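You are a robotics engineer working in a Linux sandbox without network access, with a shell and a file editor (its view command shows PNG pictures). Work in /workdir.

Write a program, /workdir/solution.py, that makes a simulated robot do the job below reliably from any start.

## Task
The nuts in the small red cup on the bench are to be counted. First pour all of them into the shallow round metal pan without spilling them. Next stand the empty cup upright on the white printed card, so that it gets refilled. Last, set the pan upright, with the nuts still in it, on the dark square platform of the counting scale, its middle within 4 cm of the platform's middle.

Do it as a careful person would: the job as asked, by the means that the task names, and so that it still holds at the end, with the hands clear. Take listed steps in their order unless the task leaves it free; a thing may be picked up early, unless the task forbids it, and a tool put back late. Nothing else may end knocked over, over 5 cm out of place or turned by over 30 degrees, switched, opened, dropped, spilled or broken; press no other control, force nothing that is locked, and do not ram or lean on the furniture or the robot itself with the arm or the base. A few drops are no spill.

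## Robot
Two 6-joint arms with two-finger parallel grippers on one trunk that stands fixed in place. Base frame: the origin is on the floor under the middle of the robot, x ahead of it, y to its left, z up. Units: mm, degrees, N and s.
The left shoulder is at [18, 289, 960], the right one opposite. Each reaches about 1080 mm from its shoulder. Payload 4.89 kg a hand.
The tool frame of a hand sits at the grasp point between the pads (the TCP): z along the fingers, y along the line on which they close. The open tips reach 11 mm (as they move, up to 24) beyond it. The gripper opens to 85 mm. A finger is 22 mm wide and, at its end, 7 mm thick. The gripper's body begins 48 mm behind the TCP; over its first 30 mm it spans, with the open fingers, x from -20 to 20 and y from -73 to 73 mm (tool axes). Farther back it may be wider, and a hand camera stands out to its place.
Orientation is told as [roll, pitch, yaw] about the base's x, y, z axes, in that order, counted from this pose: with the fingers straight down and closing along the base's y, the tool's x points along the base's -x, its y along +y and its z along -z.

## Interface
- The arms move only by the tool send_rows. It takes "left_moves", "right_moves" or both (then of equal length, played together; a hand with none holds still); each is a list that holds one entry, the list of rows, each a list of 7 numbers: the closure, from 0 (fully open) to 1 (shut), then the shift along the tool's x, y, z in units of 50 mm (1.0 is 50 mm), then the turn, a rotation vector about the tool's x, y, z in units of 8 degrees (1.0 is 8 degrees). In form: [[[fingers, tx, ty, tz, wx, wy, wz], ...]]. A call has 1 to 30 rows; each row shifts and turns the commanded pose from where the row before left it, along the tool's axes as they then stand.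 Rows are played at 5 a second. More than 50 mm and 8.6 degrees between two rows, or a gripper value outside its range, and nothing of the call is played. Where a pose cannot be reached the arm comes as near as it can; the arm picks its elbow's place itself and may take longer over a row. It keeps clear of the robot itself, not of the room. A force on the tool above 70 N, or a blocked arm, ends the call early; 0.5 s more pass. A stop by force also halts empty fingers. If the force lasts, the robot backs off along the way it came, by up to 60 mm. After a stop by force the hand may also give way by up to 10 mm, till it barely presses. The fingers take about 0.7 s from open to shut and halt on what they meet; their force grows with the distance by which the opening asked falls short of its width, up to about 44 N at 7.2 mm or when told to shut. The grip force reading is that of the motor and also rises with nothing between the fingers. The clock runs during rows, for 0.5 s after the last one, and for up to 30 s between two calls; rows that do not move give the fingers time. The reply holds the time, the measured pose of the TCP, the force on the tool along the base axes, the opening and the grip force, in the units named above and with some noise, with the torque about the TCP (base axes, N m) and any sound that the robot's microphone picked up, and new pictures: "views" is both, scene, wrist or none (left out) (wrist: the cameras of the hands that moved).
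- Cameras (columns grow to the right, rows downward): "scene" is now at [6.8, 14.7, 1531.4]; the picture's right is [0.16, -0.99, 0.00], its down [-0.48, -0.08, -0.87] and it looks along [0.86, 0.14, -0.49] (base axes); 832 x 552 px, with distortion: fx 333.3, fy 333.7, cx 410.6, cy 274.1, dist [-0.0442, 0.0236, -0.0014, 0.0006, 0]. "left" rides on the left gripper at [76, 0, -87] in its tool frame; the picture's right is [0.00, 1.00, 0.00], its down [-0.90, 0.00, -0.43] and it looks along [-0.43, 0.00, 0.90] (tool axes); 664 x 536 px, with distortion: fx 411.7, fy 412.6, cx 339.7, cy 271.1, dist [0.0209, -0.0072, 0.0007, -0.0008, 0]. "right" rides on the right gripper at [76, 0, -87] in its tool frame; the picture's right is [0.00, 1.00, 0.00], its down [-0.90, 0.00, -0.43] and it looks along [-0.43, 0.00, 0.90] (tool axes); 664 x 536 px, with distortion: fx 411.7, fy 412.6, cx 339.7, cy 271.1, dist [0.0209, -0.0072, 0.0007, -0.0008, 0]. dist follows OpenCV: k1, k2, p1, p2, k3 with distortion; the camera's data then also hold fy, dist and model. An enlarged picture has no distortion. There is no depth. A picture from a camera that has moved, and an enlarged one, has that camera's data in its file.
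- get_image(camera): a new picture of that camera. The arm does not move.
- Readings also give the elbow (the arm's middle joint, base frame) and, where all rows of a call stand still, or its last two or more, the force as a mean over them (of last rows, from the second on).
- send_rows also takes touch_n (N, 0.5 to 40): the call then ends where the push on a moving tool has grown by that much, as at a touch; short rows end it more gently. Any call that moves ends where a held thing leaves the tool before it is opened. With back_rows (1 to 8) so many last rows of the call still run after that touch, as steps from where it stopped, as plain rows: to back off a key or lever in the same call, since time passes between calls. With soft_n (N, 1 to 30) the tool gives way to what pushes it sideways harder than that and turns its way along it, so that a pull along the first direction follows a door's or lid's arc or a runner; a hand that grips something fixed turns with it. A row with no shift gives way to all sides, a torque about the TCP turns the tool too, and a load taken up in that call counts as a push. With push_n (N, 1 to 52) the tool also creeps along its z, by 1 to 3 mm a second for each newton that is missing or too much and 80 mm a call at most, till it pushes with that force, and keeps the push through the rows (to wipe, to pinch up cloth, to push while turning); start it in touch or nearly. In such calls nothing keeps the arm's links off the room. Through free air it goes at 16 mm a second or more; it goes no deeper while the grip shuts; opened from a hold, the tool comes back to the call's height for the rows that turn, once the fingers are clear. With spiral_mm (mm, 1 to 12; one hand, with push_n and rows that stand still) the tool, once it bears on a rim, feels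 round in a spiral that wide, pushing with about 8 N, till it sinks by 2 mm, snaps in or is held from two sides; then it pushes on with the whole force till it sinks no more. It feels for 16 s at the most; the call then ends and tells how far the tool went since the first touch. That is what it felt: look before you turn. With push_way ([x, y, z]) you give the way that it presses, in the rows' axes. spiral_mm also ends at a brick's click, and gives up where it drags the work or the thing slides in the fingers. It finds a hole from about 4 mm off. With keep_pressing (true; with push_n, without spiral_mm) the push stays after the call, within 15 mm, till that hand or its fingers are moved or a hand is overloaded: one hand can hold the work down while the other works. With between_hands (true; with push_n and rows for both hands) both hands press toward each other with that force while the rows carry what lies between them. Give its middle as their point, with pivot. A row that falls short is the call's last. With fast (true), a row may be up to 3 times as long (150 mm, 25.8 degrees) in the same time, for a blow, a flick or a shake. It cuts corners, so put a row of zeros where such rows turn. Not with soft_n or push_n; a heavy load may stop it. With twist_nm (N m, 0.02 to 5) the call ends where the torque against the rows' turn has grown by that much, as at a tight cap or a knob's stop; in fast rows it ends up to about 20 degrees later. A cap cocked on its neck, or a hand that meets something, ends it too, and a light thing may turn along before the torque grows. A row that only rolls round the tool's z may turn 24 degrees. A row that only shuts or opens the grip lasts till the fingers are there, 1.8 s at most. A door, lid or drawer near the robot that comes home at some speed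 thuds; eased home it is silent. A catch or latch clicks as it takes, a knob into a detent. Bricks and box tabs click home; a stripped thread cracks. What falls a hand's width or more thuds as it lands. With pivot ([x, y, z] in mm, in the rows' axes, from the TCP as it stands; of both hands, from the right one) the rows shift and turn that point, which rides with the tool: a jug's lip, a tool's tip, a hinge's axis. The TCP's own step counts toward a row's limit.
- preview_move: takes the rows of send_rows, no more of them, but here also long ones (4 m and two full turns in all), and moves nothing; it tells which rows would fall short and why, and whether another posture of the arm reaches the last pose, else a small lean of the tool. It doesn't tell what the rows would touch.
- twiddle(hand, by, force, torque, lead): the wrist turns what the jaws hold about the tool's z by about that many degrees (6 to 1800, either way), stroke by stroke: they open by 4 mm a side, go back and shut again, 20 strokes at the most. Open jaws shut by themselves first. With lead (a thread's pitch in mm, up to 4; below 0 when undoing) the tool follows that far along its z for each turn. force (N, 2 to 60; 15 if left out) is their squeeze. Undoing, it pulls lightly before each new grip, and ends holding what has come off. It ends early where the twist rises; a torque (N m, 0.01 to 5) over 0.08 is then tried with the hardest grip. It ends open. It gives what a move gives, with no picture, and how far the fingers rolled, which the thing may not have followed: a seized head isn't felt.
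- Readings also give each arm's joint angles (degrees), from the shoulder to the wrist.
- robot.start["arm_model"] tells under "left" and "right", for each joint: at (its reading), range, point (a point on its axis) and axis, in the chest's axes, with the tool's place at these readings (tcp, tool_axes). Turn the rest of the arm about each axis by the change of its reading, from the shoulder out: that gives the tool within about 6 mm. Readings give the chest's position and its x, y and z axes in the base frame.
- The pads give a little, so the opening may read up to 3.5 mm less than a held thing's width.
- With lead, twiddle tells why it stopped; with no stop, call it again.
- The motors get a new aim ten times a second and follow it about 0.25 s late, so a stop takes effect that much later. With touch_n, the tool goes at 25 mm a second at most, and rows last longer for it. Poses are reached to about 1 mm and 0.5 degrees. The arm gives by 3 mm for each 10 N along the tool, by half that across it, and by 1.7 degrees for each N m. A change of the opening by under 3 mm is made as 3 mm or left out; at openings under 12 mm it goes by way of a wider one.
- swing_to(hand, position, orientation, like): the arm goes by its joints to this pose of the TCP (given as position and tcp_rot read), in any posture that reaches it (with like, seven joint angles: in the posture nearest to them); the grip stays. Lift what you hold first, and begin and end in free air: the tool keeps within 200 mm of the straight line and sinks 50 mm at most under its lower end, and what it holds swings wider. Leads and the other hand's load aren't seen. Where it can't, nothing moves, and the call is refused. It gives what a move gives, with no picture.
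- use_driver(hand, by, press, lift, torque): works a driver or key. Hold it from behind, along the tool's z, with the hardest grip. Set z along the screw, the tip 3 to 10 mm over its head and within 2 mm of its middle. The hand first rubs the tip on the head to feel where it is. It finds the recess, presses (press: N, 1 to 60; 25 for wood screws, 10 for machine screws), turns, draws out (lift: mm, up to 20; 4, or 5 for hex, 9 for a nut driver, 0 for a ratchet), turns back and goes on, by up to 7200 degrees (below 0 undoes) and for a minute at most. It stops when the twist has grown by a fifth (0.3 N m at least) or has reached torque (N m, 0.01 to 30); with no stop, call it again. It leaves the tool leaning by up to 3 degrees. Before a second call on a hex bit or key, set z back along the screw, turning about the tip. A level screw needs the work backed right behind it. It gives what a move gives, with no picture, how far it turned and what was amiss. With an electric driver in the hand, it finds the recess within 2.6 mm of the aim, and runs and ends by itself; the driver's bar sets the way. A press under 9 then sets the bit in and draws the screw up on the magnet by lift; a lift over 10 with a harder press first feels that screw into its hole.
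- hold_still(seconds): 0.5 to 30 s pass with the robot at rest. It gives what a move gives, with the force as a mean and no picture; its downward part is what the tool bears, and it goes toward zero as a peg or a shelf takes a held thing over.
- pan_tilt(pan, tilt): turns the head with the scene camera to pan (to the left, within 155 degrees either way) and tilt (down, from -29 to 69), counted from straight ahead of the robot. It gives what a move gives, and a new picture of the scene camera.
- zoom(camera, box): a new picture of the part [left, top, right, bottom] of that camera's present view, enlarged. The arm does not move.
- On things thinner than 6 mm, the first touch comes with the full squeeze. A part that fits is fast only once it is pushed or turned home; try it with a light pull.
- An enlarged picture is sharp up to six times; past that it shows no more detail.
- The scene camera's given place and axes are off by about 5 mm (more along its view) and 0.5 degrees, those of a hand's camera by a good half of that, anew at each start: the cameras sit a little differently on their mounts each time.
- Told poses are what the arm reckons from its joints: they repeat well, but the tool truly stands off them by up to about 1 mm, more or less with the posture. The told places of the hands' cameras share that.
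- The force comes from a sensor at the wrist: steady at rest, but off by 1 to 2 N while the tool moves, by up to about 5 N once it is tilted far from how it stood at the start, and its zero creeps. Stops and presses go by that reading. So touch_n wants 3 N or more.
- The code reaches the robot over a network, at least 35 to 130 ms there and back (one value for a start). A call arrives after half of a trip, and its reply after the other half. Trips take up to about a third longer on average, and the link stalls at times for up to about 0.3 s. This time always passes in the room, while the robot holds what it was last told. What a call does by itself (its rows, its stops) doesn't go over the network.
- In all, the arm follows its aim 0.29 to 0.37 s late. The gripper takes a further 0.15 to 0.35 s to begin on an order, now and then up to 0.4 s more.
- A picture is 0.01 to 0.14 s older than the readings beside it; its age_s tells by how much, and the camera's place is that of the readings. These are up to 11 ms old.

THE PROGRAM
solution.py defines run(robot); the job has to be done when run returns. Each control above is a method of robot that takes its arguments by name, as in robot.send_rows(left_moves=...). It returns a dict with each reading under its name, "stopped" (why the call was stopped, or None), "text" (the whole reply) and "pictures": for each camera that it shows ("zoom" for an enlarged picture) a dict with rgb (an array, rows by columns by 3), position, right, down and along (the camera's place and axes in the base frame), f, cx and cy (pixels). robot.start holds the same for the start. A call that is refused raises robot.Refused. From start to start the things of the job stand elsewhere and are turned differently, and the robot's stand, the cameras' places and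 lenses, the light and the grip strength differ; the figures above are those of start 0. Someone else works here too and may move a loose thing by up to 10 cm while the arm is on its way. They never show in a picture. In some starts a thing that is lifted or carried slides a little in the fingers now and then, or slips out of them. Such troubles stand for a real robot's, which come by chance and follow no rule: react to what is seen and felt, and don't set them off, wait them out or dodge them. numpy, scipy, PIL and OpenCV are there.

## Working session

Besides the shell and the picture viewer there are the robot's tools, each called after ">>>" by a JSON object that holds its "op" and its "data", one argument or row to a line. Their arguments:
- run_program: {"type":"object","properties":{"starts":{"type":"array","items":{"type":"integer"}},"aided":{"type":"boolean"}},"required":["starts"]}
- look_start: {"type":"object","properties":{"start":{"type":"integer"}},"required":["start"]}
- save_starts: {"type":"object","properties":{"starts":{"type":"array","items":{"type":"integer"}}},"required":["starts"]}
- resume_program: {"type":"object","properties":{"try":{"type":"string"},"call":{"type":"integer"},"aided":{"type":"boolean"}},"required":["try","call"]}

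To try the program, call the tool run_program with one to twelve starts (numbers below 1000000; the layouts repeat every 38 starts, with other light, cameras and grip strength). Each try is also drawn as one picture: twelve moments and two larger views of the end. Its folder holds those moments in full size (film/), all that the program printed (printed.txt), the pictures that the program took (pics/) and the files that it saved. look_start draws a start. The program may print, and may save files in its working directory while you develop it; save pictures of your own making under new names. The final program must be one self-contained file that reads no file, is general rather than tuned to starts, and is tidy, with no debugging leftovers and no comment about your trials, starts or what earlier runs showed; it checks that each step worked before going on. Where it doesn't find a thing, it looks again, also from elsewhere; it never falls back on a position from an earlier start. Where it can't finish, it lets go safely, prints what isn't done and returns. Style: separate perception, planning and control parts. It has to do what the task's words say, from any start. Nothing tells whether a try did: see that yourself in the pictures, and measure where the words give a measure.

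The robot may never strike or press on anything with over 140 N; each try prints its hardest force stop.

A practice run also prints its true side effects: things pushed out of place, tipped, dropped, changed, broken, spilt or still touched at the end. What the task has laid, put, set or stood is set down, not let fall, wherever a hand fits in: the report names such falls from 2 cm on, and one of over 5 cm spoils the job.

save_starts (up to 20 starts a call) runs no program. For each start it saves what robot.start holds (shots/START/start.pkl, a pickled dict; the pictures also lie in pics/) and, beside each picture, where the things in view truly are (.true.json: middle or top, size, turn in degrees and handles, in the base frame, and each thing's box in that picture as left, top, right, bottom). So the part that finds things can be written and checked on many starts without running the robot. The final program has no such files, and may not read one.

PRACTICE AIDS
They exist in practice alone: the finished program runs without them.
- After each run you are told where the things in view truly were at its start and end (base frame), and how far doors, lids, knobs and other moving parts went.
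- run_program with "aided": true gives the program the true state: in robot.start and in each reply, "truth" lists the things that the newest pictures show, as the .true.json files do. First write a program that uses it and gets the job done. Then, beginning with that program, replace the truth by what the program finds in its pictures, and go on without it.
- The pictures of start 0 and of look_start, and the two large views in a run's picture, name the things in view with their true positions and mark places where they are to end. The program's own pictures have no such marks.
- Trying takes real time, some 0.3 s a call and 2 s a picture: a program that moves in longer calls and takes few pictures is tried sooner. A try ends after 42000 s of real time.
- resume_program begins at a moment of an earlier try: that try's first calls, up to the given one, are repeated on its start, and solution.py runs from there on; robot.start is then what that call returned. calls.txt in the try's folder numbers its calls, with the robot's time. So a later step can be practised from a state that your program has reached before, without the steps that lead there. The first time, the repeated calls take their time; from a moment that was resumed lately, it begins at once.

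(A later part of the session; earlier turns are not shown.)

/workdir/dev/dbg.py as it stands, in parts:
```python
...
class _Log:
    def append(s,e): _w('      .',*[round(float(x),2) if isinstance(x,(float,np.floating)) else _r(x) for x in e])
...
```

View /tmp/ends.png

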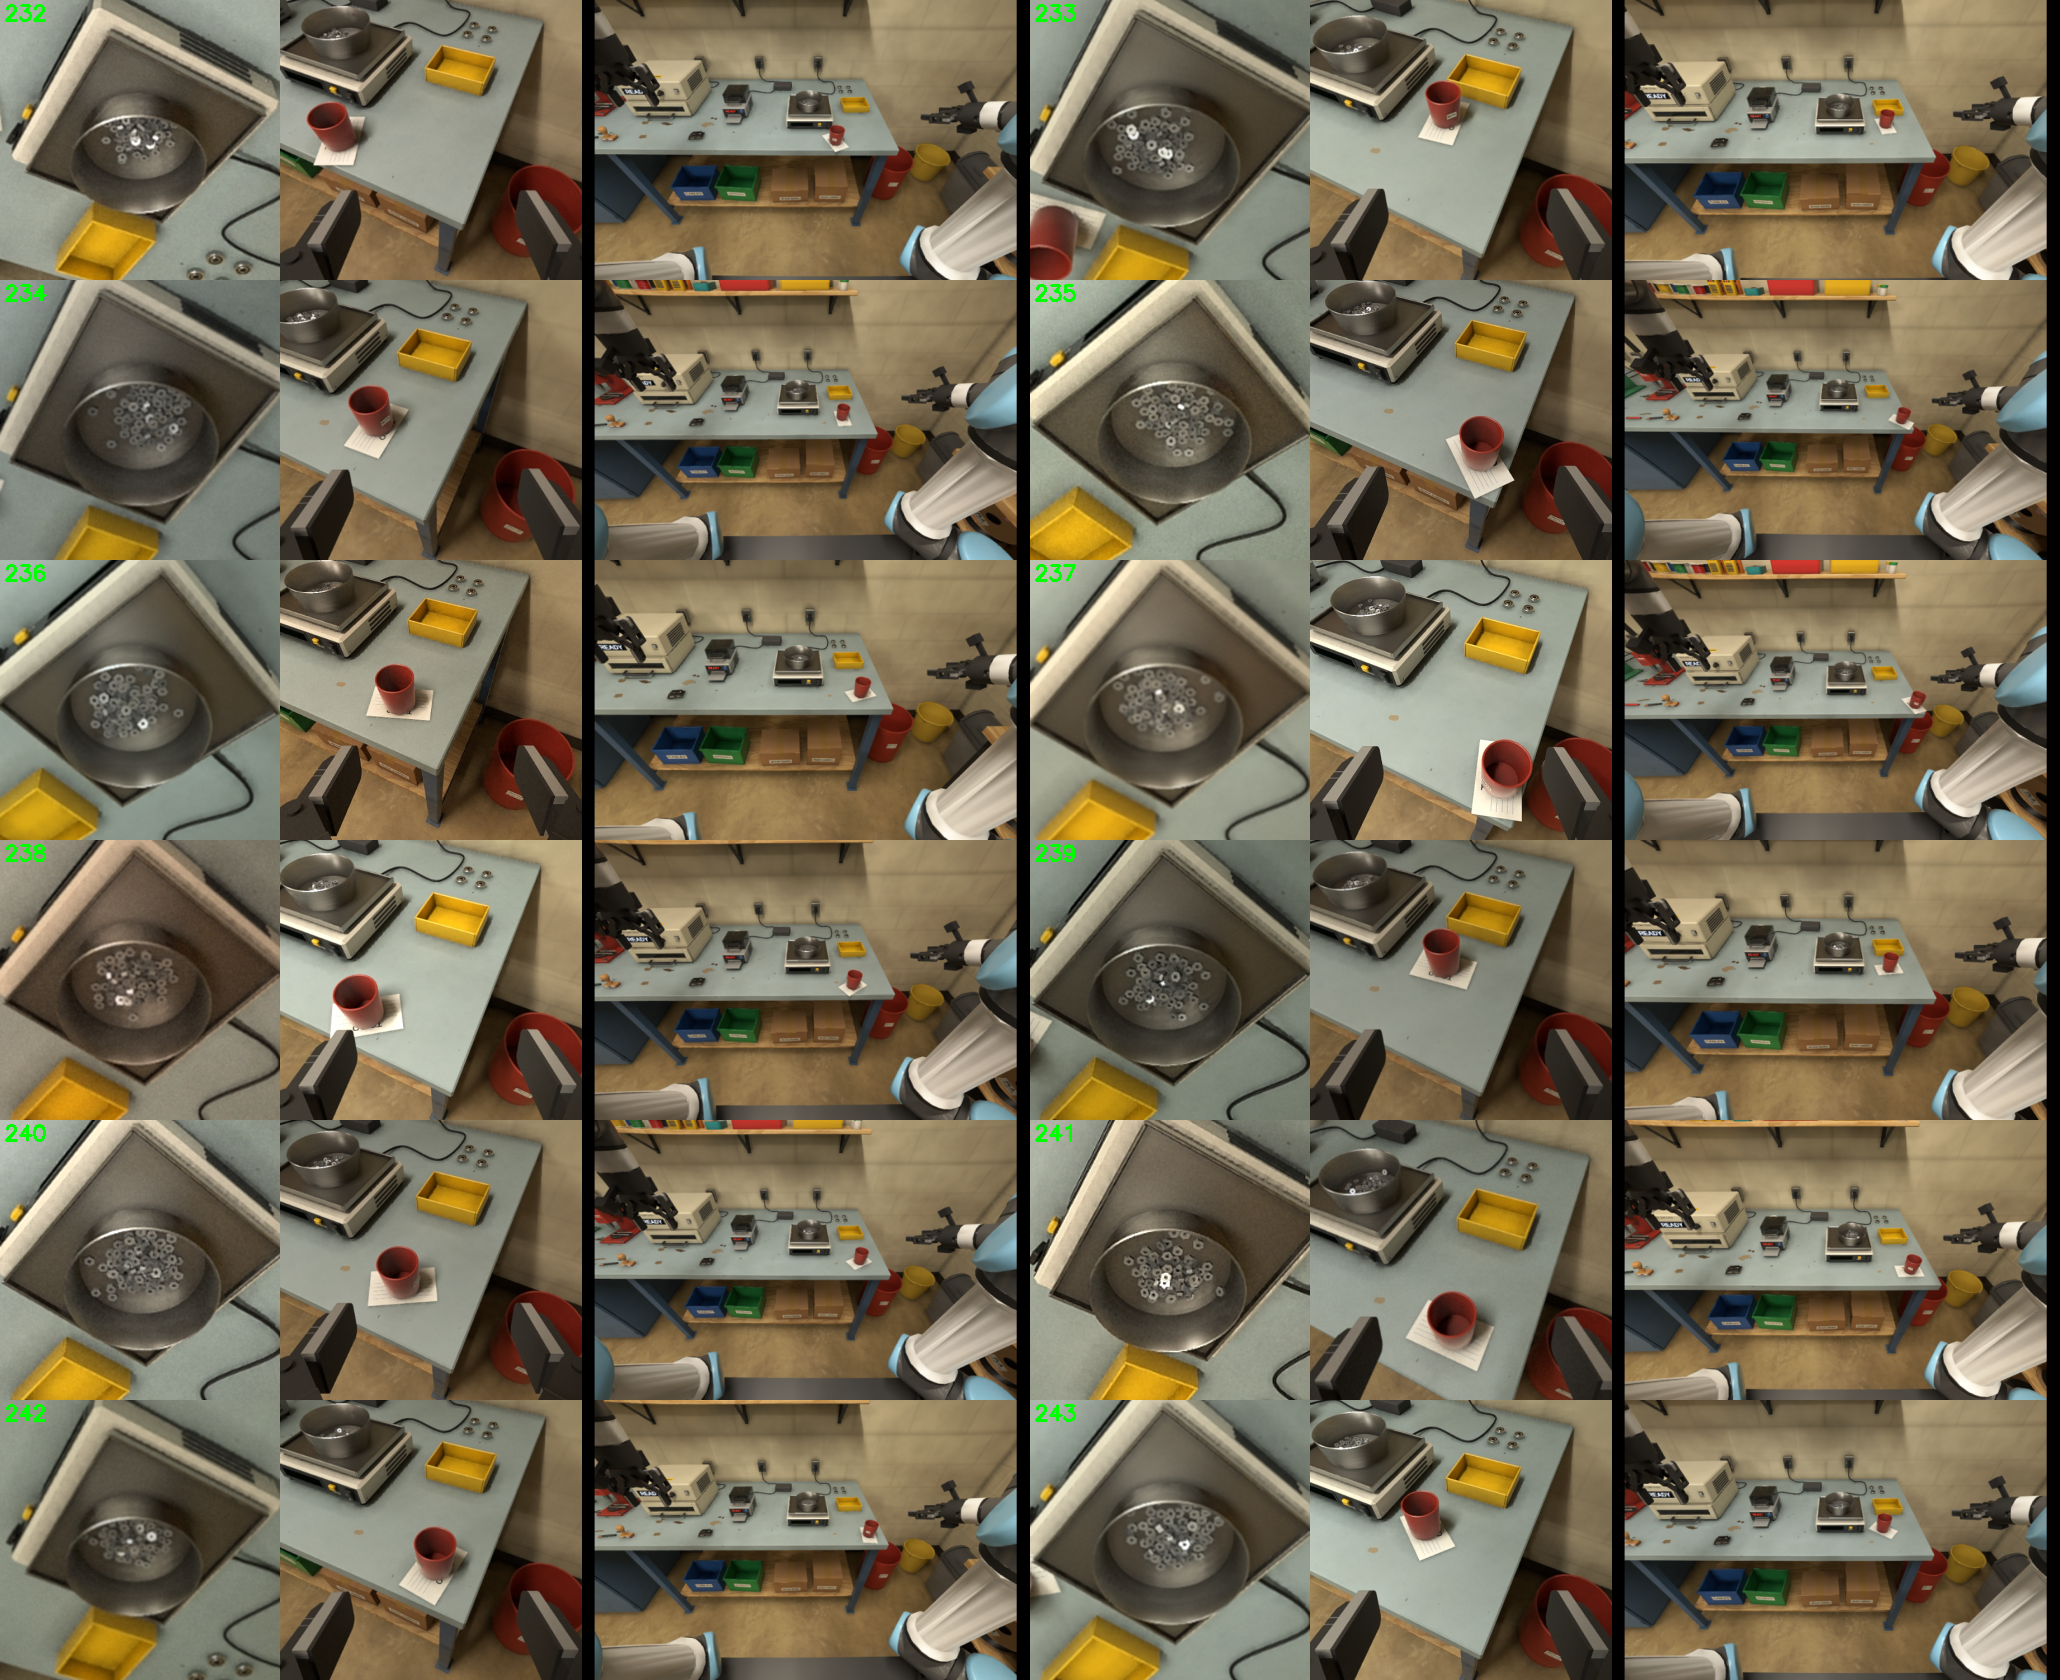

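```bash
cd /workdir && python - <<'EOF'
import glob,cv2,numpy as np
tiles=[]
for s in range(232,244):
    for f in sorted(glob.glob(f'runs/026_start{s}/pics/*_right.png'))[::-1]:
        im=cv2.imread(f); x=im.astype(float)
        if ((x[...,2]-x[...,:2].max(-1))/(x[...,2]+12)>0.45)[150:500,170:510].mean()>0.4: break
    t=cv2.resize(im[130:536,130:550],(300,290),interpolation=cv2.INTER_AREA); cv2.putText(t,f'{s} {f[-13:-10]}',(4,20),0,0.6,(0,255,0),2); tiles.append(t)
cv2.imwrite('/tmp/cups.png',np.vstack([np.hstack(tiles[i:i+6]) for i in (0,6)]))
EOF
grep -v '^Done' runs/026_start*/printed.txt; grep -v '^Done' runs/023_start*/printed.txt | cut -c1-150
```

```text
runs/026_start233/printed.txt:Trying to pour the nuts into the pan: the cup has slid in the fingers.
runs/026_start237/printed.txt:Trying to stand the cup on the card: the cup has slid in the fingers.
runs/023_start227/printed.txt:Trying to stand the cup on the card: the right hand was stopped in row 12 (right hand): the held thing left the tool; th
runs/023_start227/printed.txt:Freeing the right hand: the cup has slipped out of the fingers.
runs/023_start228/printed.txt:Trying to pour the nuts into the pan: the pan has slid in the fingers.
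```

View /tmp/cups.png

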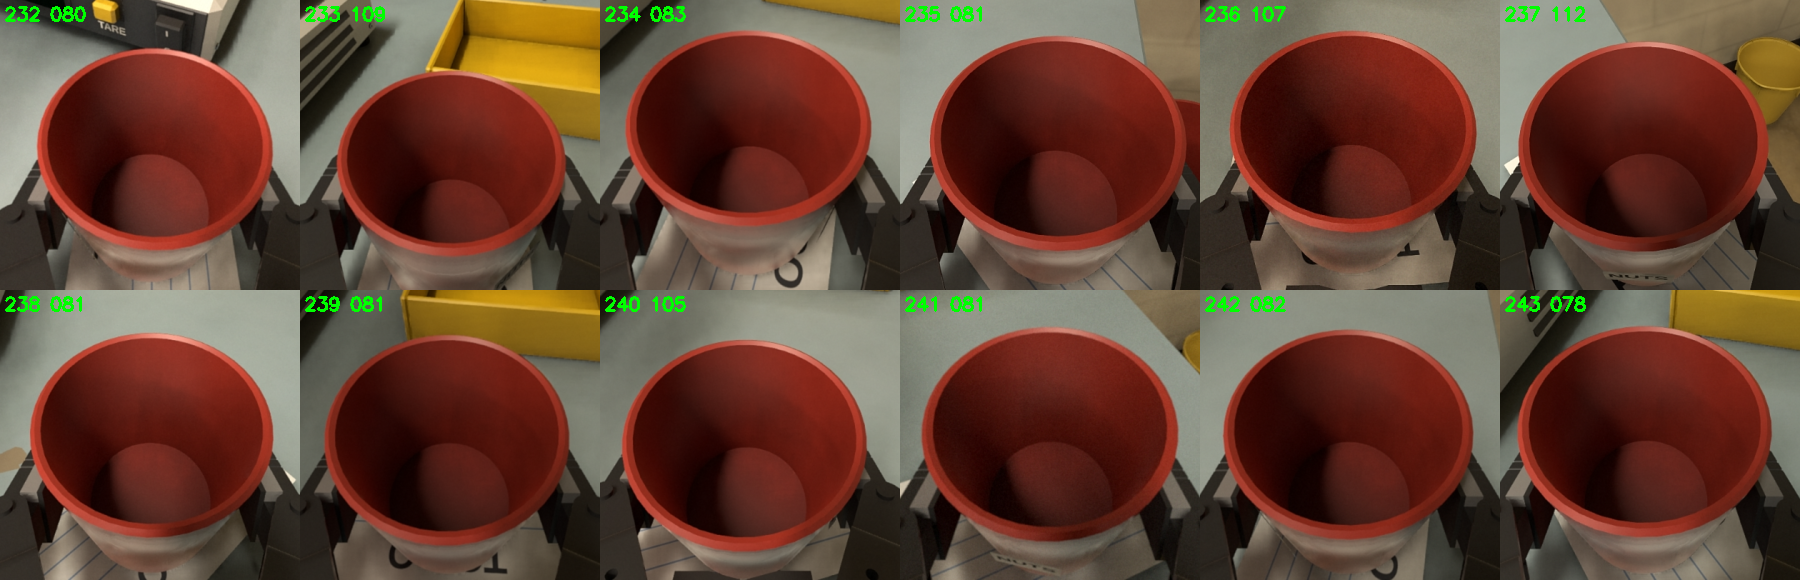

